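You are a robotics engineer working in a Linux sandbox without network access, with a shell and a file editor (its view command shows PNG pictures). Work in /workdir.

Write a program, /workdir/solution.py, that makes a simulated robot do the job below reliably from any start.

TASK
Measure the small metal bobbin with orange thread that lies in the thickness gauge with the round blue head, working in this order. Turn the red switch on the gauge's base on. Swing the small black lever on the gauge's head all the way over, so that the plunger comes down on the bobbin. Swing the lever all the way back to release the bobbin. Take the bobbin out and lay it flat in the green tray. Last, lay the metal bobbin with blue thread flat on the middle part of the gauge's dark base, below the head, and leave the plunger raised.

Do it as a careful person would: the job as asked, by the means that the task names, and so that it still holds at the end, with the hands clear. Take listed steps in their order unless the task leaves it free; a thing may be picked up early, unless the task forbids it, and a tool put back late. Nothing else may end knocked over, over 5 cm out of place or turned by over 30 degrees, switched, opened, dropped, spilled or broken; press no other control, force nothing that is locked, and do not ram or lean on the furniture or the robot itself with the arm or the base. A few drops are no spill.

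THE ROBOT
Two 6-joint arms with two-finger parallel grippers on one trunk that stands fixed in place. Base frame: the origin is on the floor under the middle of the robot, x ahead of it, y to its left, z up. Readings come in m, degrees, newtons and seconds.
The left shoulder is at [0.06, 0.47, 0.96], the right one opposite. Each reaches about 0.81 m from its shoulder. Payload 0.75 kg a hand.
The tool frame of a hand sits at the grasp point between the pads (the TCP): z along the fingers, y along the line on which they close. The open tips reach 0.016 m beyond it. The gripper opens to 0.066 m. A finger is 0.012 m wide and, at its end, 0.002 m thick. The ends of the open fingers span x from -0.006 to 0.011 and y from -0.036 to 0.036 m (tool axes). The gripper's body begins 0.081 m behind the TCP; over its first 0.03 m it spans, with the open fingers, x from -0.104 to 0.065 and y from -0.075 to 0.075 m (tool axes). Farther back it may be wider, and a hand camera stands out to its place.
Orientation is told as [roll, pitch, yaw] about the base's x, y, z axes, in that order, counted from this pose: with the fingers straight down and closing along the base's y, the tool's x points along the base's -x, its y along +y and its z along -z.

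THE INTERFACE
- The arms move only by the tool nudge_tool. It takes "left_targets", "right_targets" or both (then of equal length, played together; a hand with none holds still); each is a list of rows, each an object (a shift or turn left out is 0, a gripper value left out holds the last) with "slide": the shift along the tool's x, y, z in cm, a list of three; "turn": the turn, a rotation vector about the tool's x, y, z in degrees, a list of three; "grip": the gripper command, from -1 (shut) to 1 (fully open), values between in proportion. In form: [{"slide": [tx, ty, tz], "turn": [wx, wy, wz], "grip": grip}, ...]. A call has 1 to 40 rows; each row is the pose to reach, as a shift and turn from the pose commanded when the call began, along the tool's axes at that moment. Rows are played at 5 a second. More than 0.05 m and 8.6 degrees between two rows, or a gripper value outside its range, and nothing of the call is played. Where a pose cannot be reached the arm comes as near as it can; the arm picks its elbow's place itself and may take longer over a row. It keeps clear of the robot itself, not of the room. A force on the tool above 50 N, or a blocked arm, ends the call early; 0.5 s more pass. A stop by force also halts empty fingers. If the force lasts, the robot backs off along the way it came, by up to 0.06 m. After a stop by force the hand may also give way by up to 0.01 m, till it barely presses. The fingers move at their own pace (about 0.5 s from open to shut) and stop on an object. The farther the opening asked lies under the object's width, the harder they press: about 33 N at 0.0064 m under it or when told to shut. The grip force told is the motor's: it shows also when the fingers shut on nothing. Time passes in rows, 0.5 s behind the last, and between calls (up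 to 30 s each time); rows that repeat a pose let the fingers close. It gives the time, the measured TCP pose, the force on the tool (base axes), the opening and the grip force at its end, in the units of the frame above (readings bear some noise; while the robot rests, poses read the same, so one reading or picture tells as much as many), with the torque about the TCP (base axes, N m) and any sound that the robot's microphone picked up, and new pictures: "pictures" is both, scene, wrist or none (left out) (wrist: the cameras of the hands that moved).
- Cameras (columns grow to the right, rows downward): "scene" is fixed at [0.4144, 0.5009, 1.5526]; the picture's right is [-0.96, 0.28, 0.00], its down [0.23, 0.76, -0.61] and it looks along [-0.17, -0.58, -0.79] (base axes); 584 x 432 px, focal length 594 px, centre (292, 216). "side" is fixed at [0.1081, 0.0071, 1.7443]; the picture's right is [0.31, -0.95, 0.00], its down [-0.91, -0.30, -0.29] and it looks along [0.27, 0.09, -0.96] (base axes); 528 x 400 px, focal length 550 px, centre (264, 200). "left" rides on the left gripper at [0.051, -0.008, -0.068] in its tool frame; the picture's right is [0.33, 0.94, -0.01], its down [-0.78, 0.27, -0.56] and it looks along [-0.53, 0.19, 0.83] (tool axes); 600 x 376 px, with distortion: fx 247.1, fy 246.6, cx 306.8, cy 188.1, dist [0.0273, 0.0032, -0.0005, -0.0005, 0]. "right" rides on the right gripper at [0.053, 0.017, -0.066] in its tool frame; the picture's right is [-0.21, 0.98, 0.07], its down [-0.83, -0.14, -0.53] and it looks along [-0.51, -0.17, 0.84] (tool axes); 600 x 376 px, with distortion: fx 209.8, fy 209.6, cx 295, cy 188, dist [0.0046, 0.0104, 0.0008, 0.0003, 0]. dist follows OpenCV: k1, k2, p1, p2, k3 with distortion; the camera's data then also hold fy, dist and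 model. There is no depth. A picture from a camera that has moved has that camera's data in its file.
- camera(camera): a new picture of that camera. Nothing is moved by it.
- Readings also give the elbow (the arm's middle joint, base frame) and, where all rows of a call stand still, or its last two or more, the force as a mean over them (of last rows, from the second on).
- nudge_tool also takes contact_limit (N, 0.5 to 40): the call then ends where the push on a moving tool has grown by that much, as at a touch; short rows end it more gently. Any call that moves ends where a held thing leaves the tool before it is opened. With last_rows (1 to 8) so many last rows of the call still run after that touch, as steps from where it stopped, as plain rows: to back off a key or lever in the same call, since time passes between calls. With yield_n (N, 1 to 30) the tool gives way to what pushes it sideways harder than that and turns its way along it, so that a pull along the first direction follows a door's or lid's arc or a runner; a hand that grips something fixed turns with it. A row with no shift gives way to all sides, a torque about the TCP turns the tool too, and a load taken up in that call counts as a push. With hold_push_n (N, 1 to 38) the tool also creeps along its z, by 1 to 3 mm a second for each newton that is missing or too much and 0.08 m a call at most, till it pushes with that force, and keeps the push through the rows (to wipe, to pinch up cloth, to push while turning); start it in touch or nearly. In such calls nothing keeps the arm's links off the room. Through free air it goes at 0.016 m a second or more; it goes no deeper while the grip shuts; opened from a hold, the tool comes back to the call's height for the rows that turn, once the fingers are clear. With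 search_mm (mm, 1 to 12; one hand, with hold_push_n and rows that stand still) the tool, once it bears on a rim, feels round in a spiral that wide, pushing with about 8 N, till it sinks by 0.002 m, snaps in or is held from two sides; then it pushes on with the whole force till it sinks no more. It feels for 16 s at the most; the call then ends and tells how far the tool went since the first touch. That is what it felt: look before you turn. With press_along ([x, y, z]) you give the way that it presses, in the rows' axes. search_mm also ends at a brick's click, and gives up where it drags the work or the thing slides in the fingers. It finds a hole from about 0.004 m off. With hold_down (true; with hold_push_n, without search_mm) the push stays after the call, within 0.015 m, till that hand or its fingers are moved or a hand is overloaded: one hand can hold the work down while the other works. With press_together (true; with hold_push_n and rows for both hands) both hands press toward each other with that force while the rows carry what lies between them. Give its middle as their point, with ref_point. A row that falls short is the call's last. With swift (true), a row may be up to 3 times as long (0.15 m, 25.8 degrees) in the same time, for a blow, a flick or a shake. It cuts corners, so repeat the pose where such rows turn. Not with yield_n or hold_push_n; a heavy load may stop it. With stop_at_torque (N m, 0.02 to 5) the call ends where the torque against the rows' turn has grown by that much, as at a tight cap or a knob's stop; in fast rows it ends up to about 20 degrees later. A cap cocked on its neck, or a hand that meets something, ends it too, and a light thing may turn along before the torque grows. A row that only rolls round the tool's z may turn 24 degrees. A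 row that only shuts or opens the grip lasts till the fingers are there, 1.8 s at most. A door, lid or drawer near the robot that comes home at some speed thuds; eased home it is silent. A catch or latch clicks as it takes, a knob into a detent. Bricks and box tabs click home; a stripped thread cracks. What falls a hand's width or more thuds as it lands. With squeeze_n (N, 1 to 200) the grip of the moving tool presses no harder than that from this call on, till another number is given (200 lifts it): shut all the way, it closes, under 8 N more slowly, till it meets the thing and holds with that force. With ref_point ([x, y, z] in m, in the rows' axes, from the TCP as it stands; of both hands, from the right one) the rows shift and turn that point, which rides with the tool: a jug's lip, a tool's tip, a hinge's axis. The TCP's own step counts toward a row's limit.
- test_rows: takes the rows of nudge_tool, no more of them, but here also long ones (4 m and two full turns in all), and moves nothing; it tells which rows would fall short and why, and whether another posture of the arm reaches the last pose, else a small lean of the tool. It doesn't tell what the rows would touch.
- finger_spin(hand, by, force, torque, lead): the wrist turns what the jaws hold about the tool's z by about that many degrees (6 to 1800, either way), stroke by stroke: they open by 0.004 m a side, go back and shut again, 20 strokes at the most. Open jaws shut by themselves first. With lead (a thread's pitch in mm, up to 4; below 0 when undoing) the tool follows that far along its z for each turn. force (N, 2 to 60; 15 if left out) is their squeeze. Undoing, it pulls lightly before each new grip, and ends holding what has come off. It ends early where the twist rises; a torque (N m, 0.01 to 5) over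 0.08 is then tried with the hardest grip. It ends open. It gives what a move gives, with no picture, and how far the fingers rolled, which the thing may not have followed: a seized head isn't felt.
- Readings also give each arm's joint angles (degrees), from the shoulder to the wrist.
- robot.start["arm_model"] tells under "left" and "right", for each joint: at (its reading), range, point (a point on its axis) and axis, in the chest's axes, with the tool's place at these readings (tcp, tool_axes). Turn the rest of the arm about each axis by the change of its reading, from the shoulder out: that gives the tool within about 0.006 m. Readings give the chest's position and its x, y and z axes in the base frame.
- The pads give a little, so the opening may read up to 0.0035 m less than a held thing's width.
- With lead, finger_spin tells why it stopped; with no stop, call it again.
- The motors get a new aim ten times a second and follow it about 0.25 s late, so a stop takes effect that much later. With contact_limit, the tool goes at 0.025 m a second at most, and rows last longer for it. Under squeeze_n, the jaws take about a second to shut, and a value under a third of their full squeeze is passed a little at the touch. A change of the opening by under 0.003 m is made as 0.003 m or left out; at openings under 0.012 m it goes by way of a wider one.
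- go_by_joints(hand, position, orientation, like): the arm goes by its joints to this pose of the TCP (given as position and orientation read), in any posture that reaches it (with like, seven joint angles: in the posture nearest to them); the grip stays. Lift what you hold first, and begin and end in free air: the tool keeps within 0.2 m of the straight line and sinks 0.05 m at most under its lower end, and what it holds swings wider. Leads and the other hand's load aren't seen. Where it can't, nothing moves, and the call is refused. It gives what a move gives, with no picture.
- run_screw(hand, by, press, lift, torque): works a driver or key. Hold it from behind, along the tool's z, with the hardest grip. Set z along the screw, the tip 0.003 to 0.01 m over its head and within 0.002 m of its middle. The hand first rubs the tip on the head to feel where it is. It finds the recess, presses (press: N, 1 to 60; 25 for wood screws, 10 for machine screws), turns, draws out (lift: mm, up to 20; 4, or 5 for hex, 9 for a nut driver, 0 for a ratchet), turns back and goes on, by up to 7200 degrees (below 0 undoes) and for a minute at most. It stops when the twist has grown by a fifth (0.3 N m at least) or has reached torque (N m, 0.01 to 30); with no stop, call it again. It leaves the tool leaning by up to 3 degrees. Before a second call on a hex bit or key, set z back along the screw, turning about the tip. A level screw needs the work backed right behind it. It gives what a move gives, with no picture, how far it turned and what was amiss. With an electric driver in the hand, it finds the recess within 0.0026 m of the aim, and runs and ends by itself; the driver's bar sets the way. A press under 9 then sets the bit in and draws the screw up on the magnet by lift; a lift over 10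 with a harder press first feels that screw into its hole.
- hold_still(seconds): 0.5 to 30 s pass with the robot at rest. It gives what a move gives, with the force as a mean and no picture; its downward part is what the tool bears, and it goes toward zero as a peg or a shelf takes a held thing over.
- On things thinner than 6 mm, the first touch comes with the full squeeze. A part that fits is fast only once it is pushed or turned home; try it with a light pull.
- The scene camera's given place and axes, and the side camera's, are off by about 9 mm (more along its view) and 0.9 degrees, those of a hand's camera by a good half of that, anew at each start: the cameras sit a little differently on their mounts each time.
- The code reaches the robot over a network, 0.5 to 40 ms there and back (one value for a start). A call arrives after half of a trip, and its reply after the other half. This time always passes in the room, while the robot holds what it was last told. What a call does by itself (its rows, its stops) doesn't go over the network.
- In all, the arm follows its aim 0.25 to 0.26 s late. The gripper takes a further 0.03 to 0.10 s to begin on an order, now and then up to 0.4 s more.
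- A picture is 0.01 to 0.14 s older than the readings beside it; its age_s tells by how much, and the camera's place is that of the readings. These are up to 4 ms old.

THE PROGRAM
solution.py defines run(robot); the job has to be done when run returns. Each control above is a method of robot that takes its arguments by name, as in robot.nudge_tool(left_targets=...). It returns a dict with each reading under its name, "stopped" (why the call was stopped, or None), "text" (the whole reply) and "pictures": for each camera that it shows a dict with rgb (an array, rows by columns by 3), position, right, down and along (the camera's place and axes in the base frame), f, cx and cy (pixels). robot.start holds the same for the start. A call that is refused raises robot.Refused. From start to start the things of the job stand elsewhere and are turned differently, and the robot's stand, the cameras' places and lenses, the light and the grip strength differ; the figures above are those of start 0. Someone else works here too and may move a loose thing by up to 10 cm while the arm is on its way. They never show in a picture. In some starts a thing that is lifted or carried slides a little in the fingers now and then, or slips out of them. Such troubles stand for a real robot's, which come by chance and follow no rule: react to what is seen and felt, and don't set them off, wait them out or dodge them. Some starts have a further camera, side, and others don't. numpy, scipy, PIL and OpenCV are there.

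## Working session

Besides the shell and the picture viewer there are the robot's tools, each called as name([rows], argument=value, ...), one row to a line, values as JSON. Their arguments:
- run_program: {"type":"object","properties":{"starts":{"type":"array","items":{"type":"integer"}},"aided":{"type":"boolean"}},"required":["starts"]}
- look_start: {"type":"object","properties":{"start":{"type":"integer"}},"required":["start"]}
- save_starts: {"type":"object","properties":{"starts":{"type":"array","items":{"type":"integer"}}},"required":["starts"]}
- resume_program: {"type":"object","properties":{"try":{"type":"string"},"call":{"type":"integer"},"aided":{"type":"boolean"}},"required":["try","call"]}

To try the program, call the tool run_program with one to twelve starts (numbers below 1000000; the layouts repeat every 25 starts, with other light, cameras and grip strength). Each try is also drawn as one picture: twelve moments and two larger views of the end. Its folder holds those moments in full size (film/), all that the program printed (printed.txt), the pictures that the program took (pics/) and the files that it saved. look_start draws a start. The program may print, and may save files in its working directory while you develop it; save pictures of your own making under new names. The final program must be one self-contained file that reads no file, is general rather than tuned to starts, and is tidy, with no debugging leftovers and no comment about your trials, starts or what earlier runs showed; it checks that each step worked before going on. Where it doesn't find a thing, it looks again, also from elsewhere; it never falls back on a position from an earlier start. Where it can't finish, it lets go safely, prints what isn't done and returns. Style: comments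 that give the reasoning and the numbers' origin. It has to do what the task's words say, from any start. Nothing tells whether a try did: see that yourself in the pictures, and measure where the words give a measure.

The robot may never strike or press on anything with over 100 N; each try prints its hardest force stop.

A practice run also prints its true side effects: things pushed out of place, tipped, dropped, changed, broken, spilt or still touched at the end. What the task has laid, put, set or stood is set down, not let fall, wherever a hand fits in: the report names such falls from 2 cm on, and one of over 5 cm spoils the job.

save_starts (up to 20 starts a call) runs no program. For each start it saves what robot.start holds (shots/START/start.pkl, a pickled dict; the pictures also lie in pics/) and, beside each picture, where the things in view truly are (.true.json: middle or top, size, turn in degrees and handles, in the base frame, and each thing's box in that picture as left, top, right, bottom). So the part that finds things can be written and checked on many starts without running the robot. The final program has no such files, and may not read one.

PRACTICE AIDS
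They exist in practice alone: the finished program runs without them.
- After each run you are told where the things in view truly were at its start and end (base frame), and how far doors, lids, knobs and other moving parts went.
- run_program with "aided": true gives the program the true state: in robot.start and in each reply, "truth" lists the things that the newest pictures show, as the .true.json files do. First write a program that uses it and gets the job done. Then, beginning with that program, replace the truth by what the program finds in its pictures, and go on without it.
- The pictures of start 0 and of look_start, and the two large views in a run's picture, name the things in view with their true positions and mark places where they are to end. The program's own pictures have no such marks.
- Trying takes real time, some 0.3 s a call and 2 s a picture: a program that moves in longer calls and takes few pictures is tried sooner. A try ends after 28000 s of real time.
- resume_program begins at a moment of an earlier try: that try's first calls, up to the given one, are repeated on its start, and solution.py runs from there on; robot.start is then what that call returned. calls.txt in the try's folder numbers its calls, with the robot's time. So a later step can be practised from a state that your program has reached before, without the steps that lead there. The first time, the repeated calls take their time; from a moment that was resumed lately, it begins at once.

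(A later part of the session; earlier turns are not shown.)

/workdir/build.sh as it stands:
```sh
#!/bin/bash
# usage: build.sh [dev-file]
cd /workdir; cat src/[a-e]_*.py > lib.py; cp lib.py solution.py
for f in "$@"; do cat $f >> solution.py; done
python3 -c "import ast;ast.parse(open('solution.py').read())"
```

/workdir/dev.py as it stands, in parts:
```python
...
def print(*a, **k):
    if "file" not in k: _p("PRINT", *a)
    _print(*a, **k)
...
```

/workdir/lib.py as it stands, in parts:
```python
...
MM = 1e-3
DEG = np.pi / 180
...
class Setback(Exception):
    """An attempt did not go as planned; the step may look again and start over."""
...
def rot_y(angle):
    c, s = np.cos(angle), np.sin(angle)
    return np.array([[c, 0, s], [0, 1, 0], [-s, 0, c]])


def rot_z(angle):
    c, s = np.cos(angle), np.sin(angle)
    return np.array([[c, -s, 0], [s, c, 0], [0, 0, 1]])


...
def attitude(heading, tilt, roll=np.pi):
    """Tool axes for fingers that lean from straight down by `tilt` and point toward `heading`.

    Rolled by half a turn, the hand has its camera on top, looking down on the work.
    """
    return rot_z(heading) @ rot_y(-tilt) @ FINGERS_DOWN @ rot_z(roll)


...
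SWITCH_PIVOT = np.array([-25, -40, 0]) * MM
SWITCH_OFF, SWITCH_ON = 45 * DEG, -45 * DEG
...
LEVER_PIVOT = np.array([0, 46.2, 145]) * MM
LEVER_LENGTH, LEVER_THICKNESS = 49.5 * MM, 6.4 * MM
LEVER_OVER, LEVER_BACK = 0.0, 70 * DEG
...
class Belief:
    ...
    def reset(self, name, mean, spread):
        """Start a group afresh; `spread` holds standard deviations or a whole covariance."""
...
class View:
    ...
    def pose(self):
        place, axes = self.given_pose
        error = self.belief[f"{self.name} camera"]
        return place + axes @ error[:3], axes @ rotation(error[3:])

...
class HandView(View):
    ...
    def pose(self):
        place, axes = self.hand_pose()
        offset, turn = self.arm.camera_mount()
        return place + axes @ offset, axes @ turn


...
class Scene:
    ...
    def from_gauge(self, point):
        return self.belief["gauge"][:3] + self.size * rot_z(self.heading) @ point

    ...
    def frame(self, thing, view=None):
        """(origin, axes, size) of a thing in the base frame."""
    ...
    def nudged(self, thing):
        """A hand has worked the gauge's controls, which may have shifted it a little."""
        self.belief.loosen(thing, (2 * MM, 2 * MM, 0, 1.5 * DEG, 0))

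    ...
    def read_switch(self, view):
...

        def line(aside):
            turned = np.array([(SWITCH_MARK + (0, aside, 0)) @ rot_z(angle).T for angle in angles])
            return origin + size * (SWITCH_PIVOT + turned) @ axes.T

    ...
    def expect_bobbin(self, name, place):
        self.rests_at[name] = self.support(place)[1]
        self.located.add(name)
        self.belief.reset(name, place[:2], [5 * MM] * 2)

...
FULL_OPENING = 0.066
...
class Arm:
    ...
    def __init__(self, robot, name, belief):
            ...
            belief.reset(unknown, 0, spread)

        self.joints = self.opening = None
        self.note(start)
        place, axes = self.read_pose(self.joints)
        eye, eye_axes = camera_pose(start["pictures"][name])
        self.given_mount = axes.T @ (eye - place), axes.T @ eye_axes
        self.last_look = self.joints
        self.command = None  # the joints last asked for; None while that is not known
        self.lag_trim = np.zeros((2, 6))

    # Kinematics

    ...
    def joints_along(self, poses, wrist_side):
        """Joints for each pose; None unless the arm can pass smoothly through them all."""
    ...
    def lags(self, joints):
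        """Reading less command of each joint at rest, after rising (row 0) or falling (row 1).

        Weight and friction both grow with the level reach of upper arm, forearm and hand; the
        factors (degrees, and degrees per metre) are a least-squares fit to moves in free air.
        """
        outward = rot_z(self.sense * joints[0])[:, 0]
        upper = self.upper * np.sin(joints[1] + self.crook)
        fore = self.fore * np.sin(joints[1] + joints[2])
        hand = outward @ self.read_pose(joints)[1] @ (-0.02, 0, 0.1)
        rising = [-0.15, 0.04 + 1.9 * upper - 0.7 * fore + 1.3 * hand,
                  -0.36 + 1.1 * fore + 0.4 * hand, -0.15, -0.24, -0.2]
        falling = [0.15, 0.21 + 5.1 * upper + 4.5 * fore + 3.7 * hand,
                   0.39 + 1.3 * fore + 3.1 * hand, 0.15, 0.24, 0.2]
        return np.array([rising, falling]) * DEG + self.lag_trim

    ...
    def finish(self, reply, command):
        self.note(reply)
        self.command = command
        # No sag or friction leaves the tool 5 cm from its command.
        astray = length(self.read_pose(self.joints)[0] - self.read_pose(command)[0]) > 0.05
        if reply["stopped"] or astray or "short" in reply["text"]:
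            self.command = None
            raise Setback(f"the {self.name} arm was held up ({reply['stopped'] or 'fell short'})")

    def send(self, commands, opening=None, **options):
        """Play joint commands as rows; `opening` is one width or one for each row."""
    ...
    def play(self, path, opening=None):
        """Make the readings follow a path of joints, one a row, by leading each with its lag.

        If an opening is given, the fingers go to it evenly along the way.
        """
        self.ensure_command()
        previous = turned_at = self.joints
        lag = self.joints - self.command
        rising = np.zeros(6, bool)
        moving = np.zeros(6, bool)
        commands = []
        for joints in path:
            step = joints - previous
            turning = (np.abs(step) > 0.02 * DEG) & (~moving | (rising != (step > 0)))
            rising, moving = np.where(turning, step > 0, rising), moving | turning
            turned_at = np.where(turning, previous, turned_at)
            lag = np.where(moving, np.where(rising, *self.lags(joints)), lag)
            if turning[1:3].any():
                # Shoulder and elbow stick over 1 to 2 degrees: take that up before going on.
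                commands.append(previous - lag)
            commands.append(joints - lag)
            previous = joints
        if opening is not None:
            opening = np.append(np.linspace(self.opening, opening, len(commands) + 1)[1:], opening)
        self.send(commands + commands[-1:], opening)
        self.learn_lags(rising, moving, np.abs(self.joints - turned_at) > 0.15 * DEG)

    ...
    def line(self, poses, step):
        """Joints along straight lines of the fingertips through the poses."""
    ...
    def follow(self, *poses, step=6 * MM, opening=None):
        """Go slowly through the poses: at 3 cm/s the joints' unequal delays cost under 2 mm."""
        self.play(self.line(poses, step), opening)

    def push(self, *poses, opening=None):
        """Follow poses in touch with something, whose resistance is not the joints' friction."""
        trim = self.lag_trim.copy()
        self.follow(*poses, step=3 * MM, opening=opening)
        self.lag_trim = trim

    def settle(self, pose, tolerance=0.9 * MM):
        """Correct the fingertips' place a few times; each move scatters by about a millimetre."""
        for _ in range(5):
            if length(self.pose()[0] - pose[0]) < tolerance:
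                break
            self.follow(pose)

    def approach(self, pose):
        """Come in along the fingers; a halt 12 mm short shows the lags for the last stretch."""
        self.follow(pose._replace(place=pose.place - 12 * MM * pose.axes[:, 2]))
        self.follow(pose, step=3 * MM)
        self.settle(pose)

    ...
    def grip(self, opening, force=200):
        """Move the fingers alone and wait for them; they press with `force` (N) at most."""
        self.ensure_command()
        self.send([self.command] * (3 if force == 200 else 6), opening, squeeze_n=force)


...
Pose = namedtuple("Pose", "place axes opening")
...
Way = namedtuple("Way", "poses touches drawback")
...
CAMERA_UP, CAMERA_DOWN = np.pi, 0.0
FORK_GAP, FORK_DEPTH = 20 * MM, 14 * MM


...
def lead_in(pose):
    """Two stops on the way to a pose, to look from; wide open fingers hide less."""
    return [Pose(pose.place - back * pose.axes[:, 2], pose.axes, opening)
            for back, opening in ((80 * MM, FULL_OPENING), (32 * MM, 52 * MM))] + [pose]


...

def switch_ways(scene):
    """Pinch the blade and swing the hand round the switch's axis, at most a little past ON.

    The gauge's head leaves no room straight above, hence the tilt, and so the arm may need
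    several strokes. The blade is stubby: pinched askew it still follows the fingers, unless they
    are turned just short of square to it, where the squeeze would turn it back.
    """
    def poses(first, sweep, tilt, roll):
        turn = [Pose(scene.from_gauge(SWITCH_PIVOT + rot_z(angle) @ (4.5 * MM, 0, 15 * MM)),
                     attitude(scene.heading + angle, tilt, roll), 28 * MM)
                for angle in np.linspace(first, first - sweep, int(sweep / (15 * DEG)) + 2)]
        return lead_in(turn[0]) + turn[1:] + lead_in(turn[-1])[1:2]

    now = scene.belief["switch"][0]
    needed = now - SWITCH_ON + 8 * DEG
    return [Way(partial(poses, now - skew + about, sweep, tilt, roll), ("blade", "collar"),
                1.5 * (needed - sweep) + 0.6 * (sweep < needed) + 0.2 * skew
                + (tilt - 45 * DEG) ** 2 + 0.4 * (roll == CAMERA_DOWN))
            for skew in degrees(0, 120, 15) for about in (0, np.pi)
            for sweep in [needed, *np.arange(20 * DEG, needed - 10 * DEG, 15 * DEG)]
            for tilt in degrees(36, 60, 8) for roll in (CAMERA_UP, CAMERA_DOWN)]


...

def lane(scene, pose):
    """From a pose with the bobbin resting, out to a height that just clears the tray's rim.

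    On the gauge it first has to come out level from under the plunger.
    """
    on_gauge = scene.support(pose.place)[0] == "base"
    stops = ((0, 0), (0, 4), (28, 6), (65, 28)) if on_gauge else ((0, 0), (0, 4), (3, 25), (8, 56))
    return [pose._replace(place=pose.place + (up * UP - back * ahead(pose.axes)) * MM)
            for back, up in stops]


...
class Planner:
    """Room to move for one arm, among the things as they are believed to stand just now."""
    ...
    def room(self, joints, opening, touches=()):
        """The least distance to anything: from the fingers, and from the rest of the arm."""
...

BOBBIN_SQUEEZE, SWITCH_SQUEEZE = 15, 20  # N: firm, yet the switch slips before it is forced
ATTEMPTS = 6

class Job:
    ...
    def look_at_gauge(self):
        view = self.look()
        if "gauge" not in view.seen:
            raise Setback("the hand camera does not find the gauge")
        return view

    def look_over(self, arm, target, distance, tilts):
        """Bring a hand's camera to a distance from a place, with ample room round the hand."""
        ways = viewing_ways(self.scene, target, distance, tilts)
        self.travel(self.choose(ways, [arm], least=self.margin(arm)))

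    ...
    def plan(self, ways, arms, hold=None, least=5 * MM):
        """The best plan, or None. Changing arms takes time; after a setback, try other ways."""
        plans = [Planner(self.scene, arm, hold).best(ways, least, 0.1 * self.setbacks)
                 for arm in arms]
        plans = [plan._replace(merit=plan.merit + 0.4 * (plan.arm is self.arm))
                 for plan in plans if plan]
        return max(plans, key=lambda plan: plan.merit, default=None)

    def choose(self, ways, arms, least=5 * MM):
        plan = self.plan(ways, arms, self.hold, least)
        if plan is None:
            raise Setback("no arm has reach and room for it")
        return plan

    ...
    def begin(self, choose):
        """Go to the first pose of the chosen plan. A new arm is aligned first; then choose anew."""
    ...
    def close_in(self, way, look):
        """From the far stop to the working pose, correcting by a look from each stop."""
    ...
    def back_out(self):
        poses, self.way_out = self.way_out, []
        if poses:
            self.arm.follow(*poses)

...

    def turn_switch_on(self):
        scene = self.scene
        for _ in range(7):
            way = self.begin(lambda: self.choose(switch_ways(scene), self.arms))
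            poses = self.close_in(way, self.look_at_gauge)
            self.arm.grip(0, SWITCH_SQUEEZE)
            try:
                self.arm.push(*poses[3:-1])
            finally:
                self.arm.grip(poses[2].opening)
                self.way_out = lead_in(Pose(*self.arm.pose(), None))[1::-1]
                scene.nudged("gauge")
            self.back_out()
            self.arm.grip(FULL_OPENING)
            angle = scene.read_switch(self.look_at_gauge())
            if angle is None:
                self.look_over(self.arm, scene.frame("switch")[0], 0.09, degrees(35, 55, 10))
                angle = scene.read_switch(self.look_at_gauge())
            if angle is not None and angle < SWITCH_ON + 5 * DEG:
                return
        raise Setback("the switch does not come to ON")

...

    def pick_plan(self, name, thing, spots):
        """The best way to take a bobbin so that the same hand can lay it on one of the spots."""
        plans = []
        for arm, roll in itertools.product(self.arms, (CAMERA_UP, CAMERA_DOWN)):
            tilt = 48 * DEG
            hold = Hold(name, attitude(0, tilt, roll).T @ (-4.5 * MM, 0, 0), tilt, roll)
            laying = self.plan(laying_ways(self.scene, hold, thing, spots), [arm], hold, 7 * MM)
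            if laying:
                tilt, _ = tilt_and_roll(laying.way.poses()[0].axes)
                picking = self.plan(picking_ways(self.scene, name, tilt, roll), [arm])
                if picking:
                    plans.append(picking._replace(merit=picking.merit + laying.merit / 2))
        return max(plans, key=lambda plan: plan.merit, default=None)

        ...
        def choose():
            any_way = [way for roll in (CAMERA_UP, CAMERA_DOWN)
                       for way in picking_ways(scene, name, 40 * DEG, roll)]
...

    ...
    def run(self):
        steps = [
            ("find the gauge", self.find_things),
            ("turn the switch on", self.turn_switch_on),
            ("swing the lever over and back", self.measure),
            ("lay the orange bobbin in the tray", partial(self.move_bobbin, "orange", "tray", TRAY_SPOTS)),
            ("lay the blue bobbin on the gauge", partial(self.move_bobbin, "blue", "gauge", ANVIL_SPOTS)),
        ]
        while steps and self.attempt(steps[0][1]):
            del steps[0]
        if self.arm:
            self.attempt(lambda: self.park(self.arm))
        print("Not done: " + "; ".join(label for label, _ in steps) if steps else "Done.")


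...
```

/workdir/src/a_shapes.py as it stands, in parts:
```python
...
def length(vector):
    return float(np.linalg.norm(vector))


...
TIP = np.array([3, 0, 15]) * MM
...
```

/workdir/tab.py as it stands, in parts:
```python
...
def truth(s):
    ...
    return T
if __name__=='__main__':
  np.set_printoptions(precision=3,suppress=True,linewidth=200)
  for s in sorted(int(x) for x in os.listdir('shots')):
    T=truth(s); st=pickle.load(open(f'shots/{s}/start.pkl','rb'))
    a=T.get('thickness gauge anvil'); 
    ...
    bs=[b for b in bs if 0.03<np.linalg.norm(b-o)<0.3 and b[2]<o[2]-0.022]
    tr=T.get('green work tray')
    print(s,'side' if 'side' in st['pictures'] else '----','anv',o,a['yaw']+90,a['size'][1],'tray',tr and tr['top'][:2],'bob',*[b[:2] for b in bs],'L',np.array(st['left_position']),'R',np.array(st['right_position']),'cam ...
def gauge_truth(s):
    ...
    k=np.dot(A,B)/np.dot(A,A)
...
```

View /workdir/pics/m1.jpg

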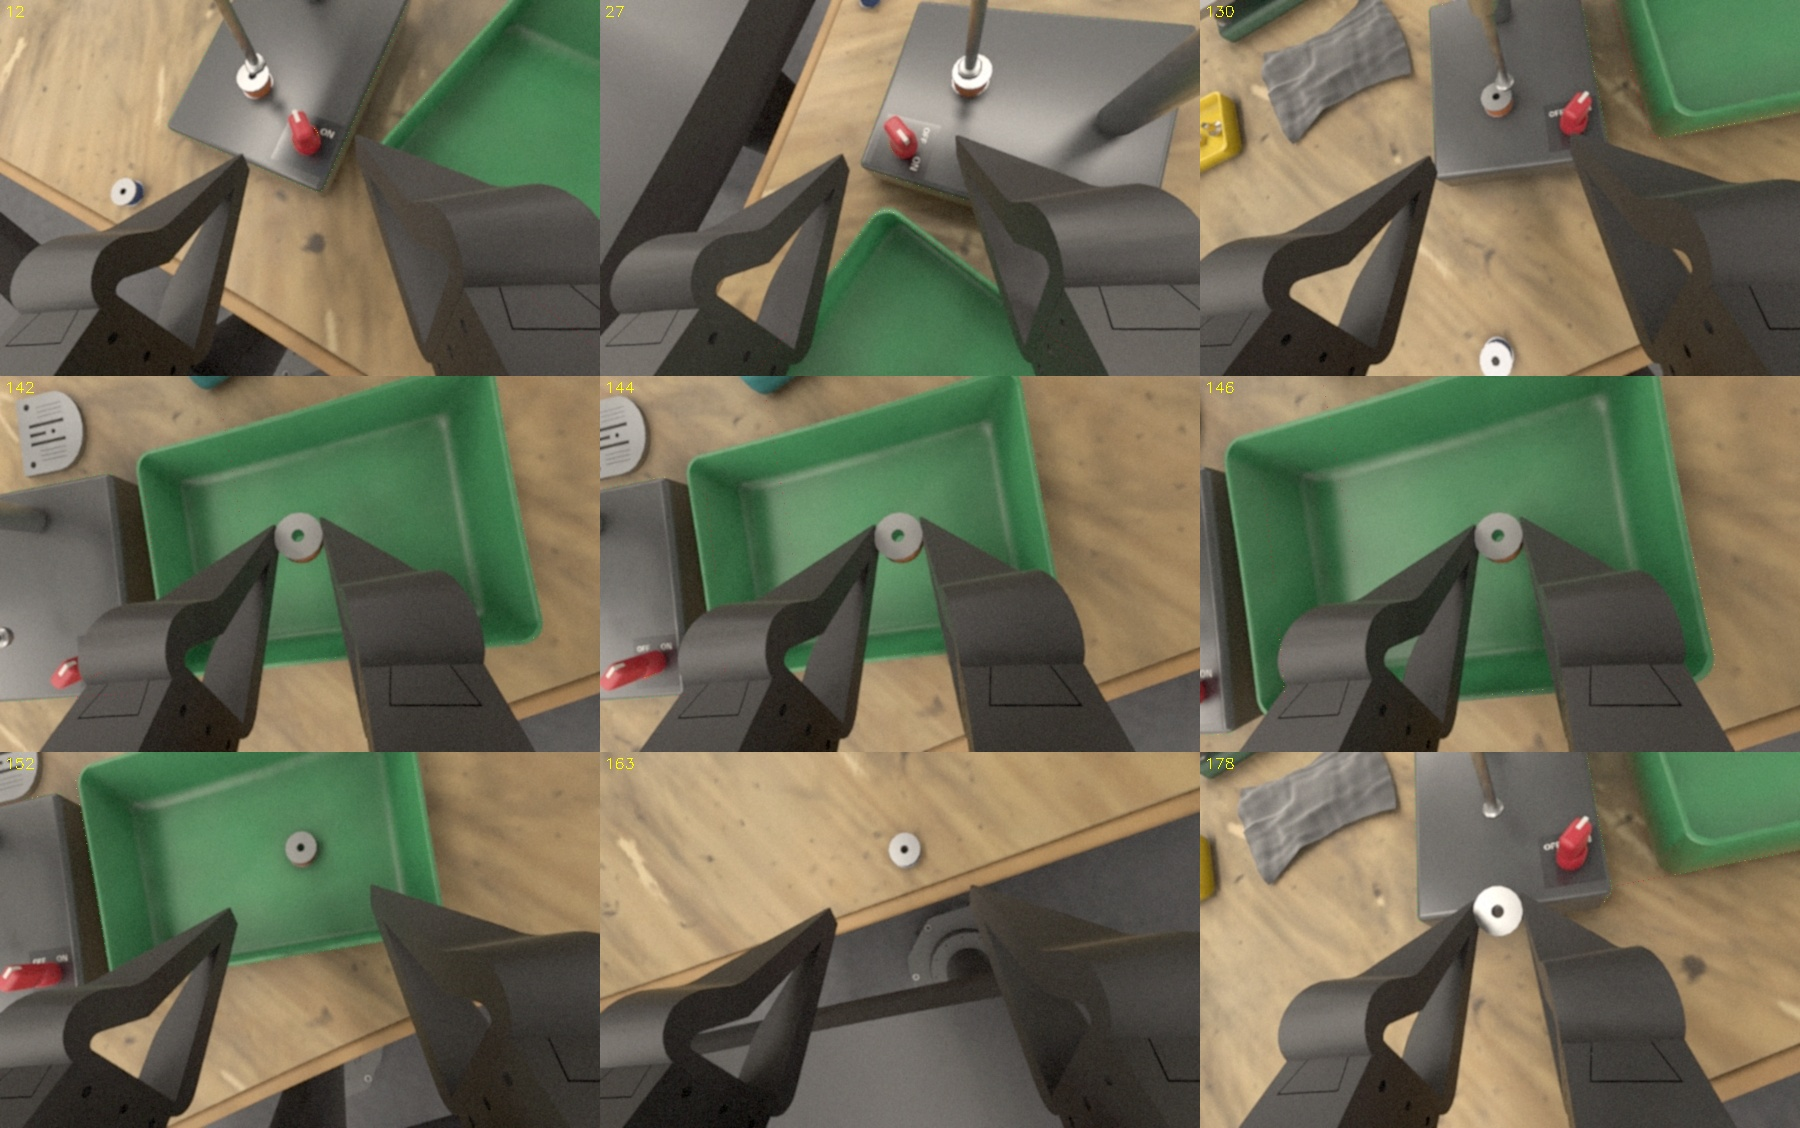

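```bash
cd /workdir && cat > ed.py <<'E'
def sub(p,old,new):
    p='src/'+p; s=open(p).read(); assert s.count(old)==1,(p,s.count(old),old); open(p,'w').write(s.replace(old,new))
def between(p,a,b,new):
    p='src/'+p; s=open(p).read(); assert s.count(a)==1,(p,s.count(a),a); i=s.index(a); j=s.index(b,i) if b else len(s); open(p,'w').write(s[:i]+new+s[j:])
E
python3 - <<'E'
from ed import *
# arm: no learning, click
A='c_arm.py'
sub(A,"        self.lag_trim = np.zeros((2, 6))\n","")
sub(A," * DEG + self.lag_trim"," * DEG")
between(A,"        previous = turned_at = self.joints","    def line(",'''        previous, lag = self.joints, self.joints - self.command
        senses, commands = np.zeros(6), []
        for joints in path:
            step = joints - previous
            before, senses = senses, np.where(np.abs(step) > 0.02 * DEG, np.sign(step), senses)
            lag = np.select([senses > 0, senses < 0], self.lags(joints), lag)
            if (senses != before)[1:3].any():
                # Shoulder and elbow stick over 1 to 2 degrees: take that up before going on.
                commands.append(previous - lag)
            commands.append(joints - lag)
            previous = joints
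        if opening is not None:
            opening = np.append(np.linspace(self.opening, opening, len(commands) + 1)[1:], opening)
        self.send(commands + commands[-1:], opening)

''')
between(A,"    def push(","    def settle(",'''    def creep(self, *poses, opening=None):
        self.follow(*poses, step=3 * MM, opening=opening)

    def turn_to_click(self, poses, force):
        """Pinch a control and follow the poses, 4 degrees at a time, to one step past its click."""
        self.clicked = False
        self.grip(0, force)
        path = self.line(poses, 3 * MM)
        for first in range(0, len(path), 2):
            last_step = self.clicked
            self.play(path[first:first + 2])
            if last_step:
                break
        return self.clicked

''')
sub(A,"        self.follow(pose, step=3 * MM)\n","        self.creep(pose)\n")
sub(A,'''        self.command = command
''','''        self.command = command
        self.clicked |= "click" in reply["text"]
''')
sub(A,"not known\n\n    # Kin","not known\n        self.clicked = False\n\n    # Kin")
P='d_plan.py'
sub(P,"FORK_GAP, FORK_DEPTH = 20 * MM, 14 * MM\n","")
between(P,"def switch_ways(","def lane(",'''def stroke(pose_at, first, sweep):
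    """In to a control, along its arc, and out again."""
    count = int(abs(sweep) / (12 * DEG)) + 2
    arc = [pose_at(angle) for angle in np.linspace(first, first + sweep, count)]
    return lead_in(arc[0]) + arc[1:] + lead_in(arc[-1])[1:2]


def sweeps(needed, slack):
    """(sweep, drawback) of a stroke: all that is needed and the grip's slack, or else a part."""
    whole = abs(needed) + slack
    return [(np.copysign(sweep, needed), 1.5 * (whole - sweep) + 0.6 * (sweep < abs(needed)))
            for sweep in np.arange(whole, min(20 * DEG, slack / 2 + abs(needed)), -12 * DEG)]


def switch_ways(scene, goal):
    """Pinch the blade and swing the hand round the switch's axis.

    The gauge's head leaves no room straight above, hence the tilt, and so the arm may need
    several strokes. The blade is stubby: pinched askew it still follows the fingers, unless they
    are turned just short of square to it, where the squeeze would turn it back.
    """
    def poses(first, sweep, tilt, roll):
        def pose_at(angle):
            place = scene.from_gauge(SWITCH_PIVOT + rot_z(angle) @ (4.5 * MM, 0, 15 * MM))
            return Pose(place, attitude(scene.heading + angle, tilt, roll), 28 * MM)

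        return stroke(pose_at, first, sweep)

    now = max(scene.belief["switch"][0], goal + DEG)
    # The pads give, so that the blade may trail the fingers by some 15 degrees.
    return [Way(partial(poses, now - skew + about, sweep, tilt, roll), ("blade", "collar"),
                drawback + 0.2 * skew + (tilt - 45 * DEG) ** 2 + 0.4 * (roll == CAMERA_DOWN))
            for skew in degrees(0, 120, 15) for about in (0, np.pi)
            for sweep, drawback in sweeps(goal - now, 20 * DEG)
            for tilt in degrees(36, 60, 8) for roll in (CAMERA_UP, CAMERA_DOWN)]


def lever_ways(scene, goal):
    """Clamp the lever's outer 20 mm and turn the hand with it.

    The gauge stands loose, and a mere push on the lever slides it over the bench; clamped, the
    lever is turned by a pure torque. The hand may point `aside` from the lever's own direction.
    """
    def poses(sweep, aside, roll):
        def pose_at(angle):
            lever = rot_z(scene.heading) @ rot_y(angle)
            axes = lever @ attitude(aside, np.pi / 2, roll)
            end = scene.from_gauge(LEVER_PIVOT) - scene.size * LEVER_LENGTH * lever[:, 0]
            return Pose(end + 10 * MM * (lever[:, 0] + axes[:, 2]), axes, 26 * MM)

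        return stroke(pose_at, scene.belief["lever"][0], sweep)

    # Best is a hand turned so that its camera sees the lever from the side, not end on.
    return [Way(partial(poses, sweep, aside, roll), ("lever",),
                drawback + 0.6 * (aside + np.sign(roll) * 20 * DEG) ** 2 + 0.2 * (roll < 0))
            for sweep, drawback in sweeps(goal - scene.belief["lever"][0], 14 * DEG)
            for aside in degrees(-90, 60, 10) for roll in (-np.pi / 2, np.pi / 2)]


''')
J='e_job.py'
between(J,"    def turn_switch_on(","    def pick_plan(",'''    def read_control(self, name):
        read = self.scene.read_switch if name == "switch" else self.scene.read_lever
        return read(self.look_at_gauge())

    def work_control(self, name, goal):
        """Bring the switch or the lever to the end of its travel, in as many strokes as needed."""
        scene = self.scene
        ways, squeeze = CONTROLS[name]
        for _ in range(5):
            way = self.begin(lambda: self.choose(ways(scene, goal), self.arms))
            poses = self.close_in(way, partial(self.read_control, name))
            try:
                clicked = self.arm.turn_to_click(poses[3:-1], squeeze)
            finally:
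                self.arm.grip(poses[2].opening)
                self.way_out = lead_in(Pose(*self.arm.pose(), None))[1::-1]
                scene.nudged("gauge")
            self.back_out()
            self.arm.grip(FULL_OPENING)
            angle = self.read_control(name)
            if angle is None:
                self.look_over(self.arm, scene.frame(name)[0], 0.09, degrees(35, 75, 10))
                angle = self.read_control(name)
            if clicked and (angle is None or abs(angle - goal) < 12 * DEG):
                scene.belief.reset(name, goal, [2 * DEG])
                return
            if angle is not None and abs(angle - goal) < 3 * DEG:
                return
        raise Setback(f"the {name} does not come to its end")

''')
sub(J,"BOBBIN_SQUEEZE, SWITCH_SQUEEZE = 15, 20  # N: firm, yet the switch slips before it is forced\n",
'''CONTROLS = {"switch": (switch_ways, 30), "lever": (lever_ways, 35)}  # with the squeeze in N
BOBBIN_SQUEEZE = 15
''')
sub(J,'''self.turn_switch_on),
            ("swing the lever over and back", self.measure),
''','''partial(self.work_control, "switch", SWITCH_ON)),
            ("swing the lever over", partial(self.work_control, "lever", LEVER_OVER)),
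            ("swing the lever back", partial(self.work_control, "lever", LEVER_BACK)),
''')
s=open('src/'+J).read().replace("arm.push(","arm.creep("); open('src/'+J,'w').write(s)
E
cat > t_plan.py <<'E'
import sys,time,pickle
from lib import *
from tab import truth,gauge_truth
np.set_printoptions(precision=0,suppress=True,linewidth=200)
class R: pass
def setup(s):
    r=R(); r.start=pickle.load(open(f'shots/{s}/start.pkl','rb')); j=Job(r); sc=j.scene
    o,yaw,k=gauge_truth(s); T=truth(s); tr=T['green work tray']
    sc.belief.reset('gauge',(*o,yaw,k),[0]*5); sc.belief.reset('tray',(*tr['top'][:2],tr['yaw']*DEG),[0]*3); sc.located|={'gauge','switch','lever','tray'}
    sc.expect_bobbin('orange',sc.from_gauge((0,.008,0)))
    sc.expect_bobbin('blue',[np.array(t['centre']) for kk,t in T.items() if kk.startswith('bobbin[') and 0.04<np.linalg.norm(np.array(t['centre'])-o)<0.3][0])
    return j
def txt(j,b,hold=None):
    if b is None: return '-'
    arm=b.arm; pl=Planner(j.scene,arm,hold); P=b.way.poses(); path=arm.joints_along(P,np.sign(b.joints[4])); rm=np.min([pl.room(q,p.opening,b.way.touches) for q,p in zip(path,P)],0)
    return f"{arm.name[0]}{b.merit:.1f}{np.round(np.array(b.way.poses.args)/DEG).astype(int).tolist()}r{rm[0]*1000:.0f}/{rm[1]*1000:.0f}l{min(map(arm.leeway,path))/DEG:.0f}".replace(' ','')
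if __name__=='__main__':
  for s in eval(sys.argv[1]):
    j=setup(s); sc=j.scene; out=[]; t0=time.time()
    if 'S' in sys.argv[2]:
        for a in (45,10,-20,-35):
            sc.belief.reset('switch',a*DEG,[0]); out.append(txt(j,j.plan(switch_ways(sc,SWITCH_ON),j.arms)))
    if 'L' in sys.argv[2]:
        for now,goal in ((70,0),(0,70)):
            sc.belief.reset('lever',now*DEG,[0]); out+=[txt(j,j.plan(lever_ways(sc,goal*DEG),[a])) for a in j.arms]
    print(s,*out,round(time.time()-t0),flush=True)
E
cat > par.sh <<'E'
#!/bin/bash
export OMP_NUM_THREADS=1; s=$1; shift
python3 $s 'range(0,25,2)' "$@" > /tmp/a.txt 2>&1 & python3 $s 'range(1,25,2)' "$@" > /tmp/b.txt 2>&1; wait; cat /tmp/a.txt /tmp/b.txt | sort -n -s
E
chmod +x par.sh; ./build.sh dev.py; ./par.sh t_plan.py L; ./par.sh t_plan.py S
```

```text
0 l3.5[-84,-60,90]r9/34l19 r2.7[-84,60,-90]r8/12l21 l3.2[84,-70,90]r9/33l25 r2.6[84,60,-90]r8/12l26 1
1 - r3.7[-84,10,-90]r13/44l38 l1.6[60,-80,90]r12/72l10 r3.6[84,10,-90]r13/46l28 1
2 l3.6[-84,-20,90]r10/22l21 r3.4[-84,30,-90]r12/26l15 l3.5[84,-20,90]r10/16l14 r3.0[72,30,-90]r12/16l22 1
3 - r3.6[-84,40,-90]r11/20l15 l1.7[36,-20,90]r9/67l11 r3.6[84,30,-90]r12/24l16 0
4 l3.1[-84,-80,90]r10/19l19 r2.4[-72,30,-90]r12/5l20 l3.1[84,-60,90]r10/14l14 r0.3[48,60,-90]r9/7l28 1
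5 l3.9[-84,-20,90]r12/56l40 r3.6[-84,30,-90]r14/31l31 l3.8[84,-20,90]r12/70l26 r3.2[72,30,-90]r14/31l28 1
6 l3.5[-84,-20,90]r12/58l8 - l3.4[84,-60,90]r12/76l38 r1.6[36,20,90]r13/49l14 1
7 l3.5[-84,-60,90]r9/28l18 r2.5[-60,20,-90]r12/36l23 l3.4[84,-60,90]r10/22l23 r2.8[84,30,-90]r12/7l23 1
8 l3.5[-84,-20,90]r11/47l9 - l3.4[84,-60,90]r10/76l25 r1.7[36,20,-90]r12/52l16 1
9 l3.7[-84,-20,90]r10/20l21 r3.4[-84,30,-90]r12/26l14 l3.4[84,-20,90]r9/15l17 r2.9[72,30,-90]r12/15l21 1
10 - - l2.5[60,-30,90]r11/67l27 - 0
11 - - - r2.5[60,-30,90]r13/69l21 0
12 - r3.4[-84,40,-90]r11/20l20 - r3.1[72,40,-90]r12/20l15 0
13 l3.0[-72,-70,90]r10/22l36 r2.5[-60,20,-90]r12/18l42 l3.3[84,-70,90]r9/26l33 - 1
14 l3.4[-84,-60,90]r12/64l24 r2.2[-84,60,90]r5/21l12 l3.1[72,-60,90]r12/76l21 r1.9[48,30,-90]r14/38l12 1
15 l3.5[-84,-40,90]r12/54l27 r3.7[-84,20,-90]r14/38l37 l3.1[72,-40,90]r11/69l25 r3.6[84,20,-90]r14/37l41 1
16 l3.6[-84,-20,90]r11/54l19 - l3.4[72,-20,90]r10/68l19 - 1
17 l3.9[-84,-20,90]r12/67l39 r0.1[-24,50,90]r9/33l7 l3.8[84,-20,90]r12/70l37 r1.8[48,40,-90]r13/20l22 1
18 l3.3[-84,-60,90]r10/32l10 r1.9[-72,40,-90]r11/8l10 l3.4[84,20,90]r11/15l25 r2.1[72,40,-90]r12/15l6 1
19 l3.3[-84,-70,90]r10/30l25 r2.4[-60,10,-90]r11/17l35 l3.2[84,-70,90]r9/31l29 r2.3[84,60,-90]r8/7l21 1
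20 l3.2[-84,-70,90]r12/76l36 r2.4[-84,60,90]r5/21l20 l3.3[84,-70,90]r12/76l23 r2.3[84,60,90]r5/23l25 1
21 l3.3[-84,-60,90]r12/71l38 r2.2[-84,60,90]r5/21l16 l3.4[84,-60,90]r12/76l21 r1.9[72,60,90]r5/22l12 1
22 - r3.6[-84,20,90]r11/45l27 - r3.7[84,-30,90]r11/48l21 1
23 l3.5[-84,-60,90]r9/55l28 r3.4[-84,30,-90]r12/18l14 l3.6[84,-10,90]r9/16l11 r2.9[72,30,-90]r12/16l19 1
24 l3.5[-84,-60,90]r9/48l27 r3.3[-84,30,-90]r12/20l12 l3.4[84,-60,90]r10/75l32 r2.2[84,60,-90]r8/8l19 1
0 r1.2[30,-50,52,180]r10/25l11 r2.4[70,-75,52,0]r10/20l19 r2.9[40,-45,52,180]r10/25l15 r3.2[25,-30,52,180]r10/26l19 4
1 r2.8[105,-110,60,0]r11/27l23 r3.4[10,-63,52,180]r8/20l36 r3.6[115,-45,52,180]r12/16l39 r3.7[115,-30,52,180]r12/16l39 3
2 r0.9[15,-38,44,180]r11/18l8 r1.9[10,-27,44,180]r11/18l12 r2.6[115,-33,44,180]r11/8l12 r3.1[100,-30,52,180]r10/12l18 3
3 r1.3[30,-38,44,180]r11/17l15 r2.2[70,-75,44,180]r11/8l16 r2.8[40,-45,44,180]r11/10l16 r3.4[25,-30,44,180]r11/17l16 3
4 r0.0[45,-62,52,0]r10/6l9 r1.6[70,-75,52,0]r10/6l16 r2.2[115,-33,44,180]r11/7l23 r2.7[115,-30,44,180]r11/7l23 5
5 r1.8[30,-74,52,180]r8/22l15 r2.5[10,-51,52,180]r12/22l18 r2.6[55,-45,60,0]r8/28l42 r3.1[25,-30,52,180]r8/29l38 4
6 r1.1[30,-38,44,180]r12/19l17 r1.8[10,-27,52,180]r12/31l11 r2.4[85,-33,44,180]r12/9l19 r3.3[25,-30,44,180]r12/19l19 2
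7 r1.8[105,-110,52,0]r10/9l19 r2.6[70,-75,52,0]r10/20l19 r2.7[40,-45,52,0]r10/20l19 r3.0[25,-30,52,0]r10/21l19 5
8 r0.8[30,-26,36,180]r12/16l13 r1.2[85,-27,44,180]r11/16l9 r2.6[85,-33,44,180]r11/16l9 r3.1[85,-30,44,180]r11/16l9 2
9 r2.7[105,-110,60,0]r10/20l13 r2.8[100,-75,60,0]r10/20l15 r2.9[100,-45,60,0]r10/20l15 r3.1[25,-30,52,180]r10/26l17 3
10 l0.9[30,-86,60,0]r6/9l15 l2.2[10,-63,60,0]r7/12l17 l2.4[-20,-33,60,180]r9/8l17 l2.4[40,-30,36,180]r11/6l16 2
11 r1.3[45,-50,36,180]r13/13l13 r1.2[-35,-27,60,180]r6/13l27 r3.1[40,-45,36,180]r13/14l13 r3.4[40,-30,44,180]r12/21l25 3
12 r2.2[45,-98,60,0]r7/12l11 r2.2[10,-63,60,0]r7/12l11 r3.4[-20,-33,52,180]r6/18l13 r2.8[70,-30,44,180]r11/8l13 2
13 r0.4[120,-38,60,0]r10/19l33 r1.3[115,-39,52,180]r10/8l34 r2.8[115,-33,60,0]r10/20l35 r3.2[115,-30,60,0]r10/23l35 5
14 r1.1[30,-38,36,180]r13/16l15 r1.8[10,-27,52,180]r12/30l11 r3.2[100,-33,52,180]r12/17l16 r3.6[100,-30,52,180]r12/17l16 2
15 r2.3[45,-98,60,0]r7/13l10 r3.4[10,-63,52,180]r8/19l36 r3.5[-20,-33,52,180]r8/19l36 r3.2[25,-30,52,180]r8/20l30 4
16 l1.5[30,-74,60,0]r10/18l31 l2.5[10,-63,60,0]r8/12l28 l2.9[55,-33,44,180]r11/16l26 l3.4[55,-30,44,180]r11/16l26 3
17 l1.6[30,-62,52,180]r12/21l21 l2.1[10,-39,52,180]r12/23l35 r3.2[40,-45,44,180]r13/19l22 l3.4[25,-30,44,180]r13/21l28 3
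18 l1.7[45,-86,52,180]r10/15l5 r2.0[100,-63,60,0]r10/15l13 l3.3[40,-45,52,180]r10/25l11 l3.4[40,-30,52,180]r10/25l11 3
19 r1.3[45,-74,52,0]r10/11l26 r2.6[85,-75,52,0]r10/12l37 r2.8[85,-45,52,0]r10/14l39 r2.9[85,-30,52,0]r10/14l37 4
20 r1.5[15,-50,44,180]r13/19l24 r2.5[10,-51,52,180]r12/26l17 r3.0[115,-45,44,180]r13/9l25 r3.1[25,-30,44,180]r13/19l39 3
21 r1.2[15,-38,52,180]r12/28l15 r1.9[10,-39,52,180]r12/28l9 r2.9[100,-45,44,180]r12/11l21 r3.2[100,-30,60,0]r12/25l21 2
22 r2.5[45,-98,60,0]r8/12l35 r2.8[100,-75,44,180]r11/8l16 r3.4[55,-45,52,180]r11/19l34 r3.5[55,-30,44,180]r11/21l37 3
23 r0.9[30,-50,44,180]r10/19l9 r1.8[10,-27,44,180]r10/21l11 r2.7[40,-45,60,0]r10/23l14 r3.2[25,-30,52,180]r10/26l16 3
24 r0.9[45,-50,60,0]r10/23l13 r2.6[70,-75,60,0]r10/22l13 r2.7[70,-45,60,0]r10/22l22 r3.0[25,-30,52,180]r10/25l14 3
```

```bash
cd /workdir && cat > /tmp/t.py <<'E'
import sys; sys.path.insert(0,'/workdir')
from t_plan import *
for s in range(25):
    j=setup(s); sc=j.scene; g=sc.belief['gauge']; out=[]
    for a in j.arms:
        best=np.full(3,-99.)
        for w in lever_ways(sc,0):
            P=w.poses()[:3]
            best=np.maximum(best,[(a.upper+a.fore-length(p.place-(a.hand+TIP[2])*p.axes[:,2]-a.shoulder))*1000 for p in P])
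        out.append(best)
    print(s,g[:3]*1000,round(g[3]/DEG),round(g[4],2),*out,'tray',sc.belief['tray'][:2]*1000,'blue',sc.belief['blue']*1000)
print(a.upper,a.fore,a.hand,a.crook/DEG,a.limits/DEG)
E
python3 /tmp/t.py
```

```text
0 [441.  31. 764.] 5 0.93 [264. 238. 219.] [147. 120. 101.] tray [ 496. -172.] blue [330. 174.]
1 [ 472. -211.  859.] -5 1.03 [49. 21.  1.] [202. 195. 187.] tray [ 414. -534.] blue [420. -34.]
2 [507.  -5. 773.] -3 0.94 [152. 133. 118.] [132. 105.  85.] tray [ 470. -172.] blue [428. 186.]
3 [ 511. -157.  773.] -50 0.93 [-99. -99. -99.] [243. 210. 186.] tray [ 356. -263.] blue [540. -30.]
4 [365.  62. 771.] -1 0.94 [315. 296. 280.] [182. 150. 127.] tray [ 376. -186.] blue [245. 134.]
5 [417.  -5. 864.] 4 1.05 [243. 219. 200.] [141. 123. 108.] tray [ 442. -207.] blue [299.  76.]
6 [554.  33. 866.] 4 1.05 [130. 114. 101.] [ 22.   3. -11.] tray [ 508. -220.] blue [415. 167.]
7 [409.  22. 768.] -4 0.93 [247. 228. 212.] [190. 158. 135.] tray [ 371. -229.] blue [339. 111.]
8 [584.  12. 799.] 3 0.97 [109.  90.  75.] [37. 16.  0.] tray [ 581. -264.] blue [451. 146.]
9 [506.  -1. 774.] -2 0.93 [159. 139. 124.] [129. 102.  82.] tray [ 428. -268.] blue [409. 127.]
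10 [711. 477. 791.] 6 0.96 [3. 7. 7.] [-99. -99. -99.] tray [699. 251.] blue [650. 605.]
11 [ 694. -504.  877.] 6 1.06 [-99. -99. -99.] [-30. -19. -13.] tray [ 712. -710.] blue [ 600. -345.]
12 [ 697. -401.  788.] -5 0.94 [-99. -99. -99.] [27. 26. 23.] tray [ 682. -626.] blue [ 699. -255.]
13 [334. -86. 782.] -4 0.94 [250. 219. 196.] [305. 279. 259.] tray [ 308. -245.] blue [303.  62.]
14 [576. -12. 856.] -4 1.03 [59. 46. 36.] [49. 28. 12.] tray [ 567. -331.] blue [525. 201.]
15 [ 396. -156.  852.] -1 1.03 [159. 126. 103.] [243. 234. 224.] tray [ 384. -356.] blue [390.  36.]
16 [643. 405. 809.] -5 0.98 [47. 54. 57.] [-99. -99. -99.] tray [628. 197.] blue [602. 556.]
17 [425.  86. 894.] 1 1.07 [234. 224. 214.] [67. 44. 27.] tray [ 379. -241.] blue [349. 247.]
18 [425. 113. 772.] 1 0.94 [280. 268. 256.] [104.  72.  49.] tray [ 433. -180.] blue [327. 202.]
19 [ 386. -105.  765.] -7 0.93 [189. 161. 140.] [292. 266. 245.] tray [ 375. -357.] blue [345. -15.]
20 [522. -63. 895.] -1 1.07 [94. 75. 60.] [85. 71. 60.] tray [ 468. -286.] blue [483.  32.]
21 [548.  -9. 882.] 0 1.06 [99. 83. 70.] [48. 30. 17.] tray [ 530. -326.] blue [492. 203.]
22 [ 530. -532.  801.] 1 0.97 [-99. -99. -99.] [149. 161. 167.] tray [ 512. -780.] blue [ 515. -332.]
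23 [494.  15. 775.] -1 0.92 [180. 161. 145.] [127. 100.  80.] tray [ 423. -208.] blue [469. 204.]
24 [505.  24. 769.] 2 0.92 [188. 167. 150.] [108.  82.  63.] tray [ 536. -233.] blue [394. 158.]
0.30583592006172194 0.30002231583667244 0.19971527232537828 11.214536503234218 [[-175. -104.    2. -175. -105. -175.]
 [ 175.   70.  178.  175.  126.  175.]]
```

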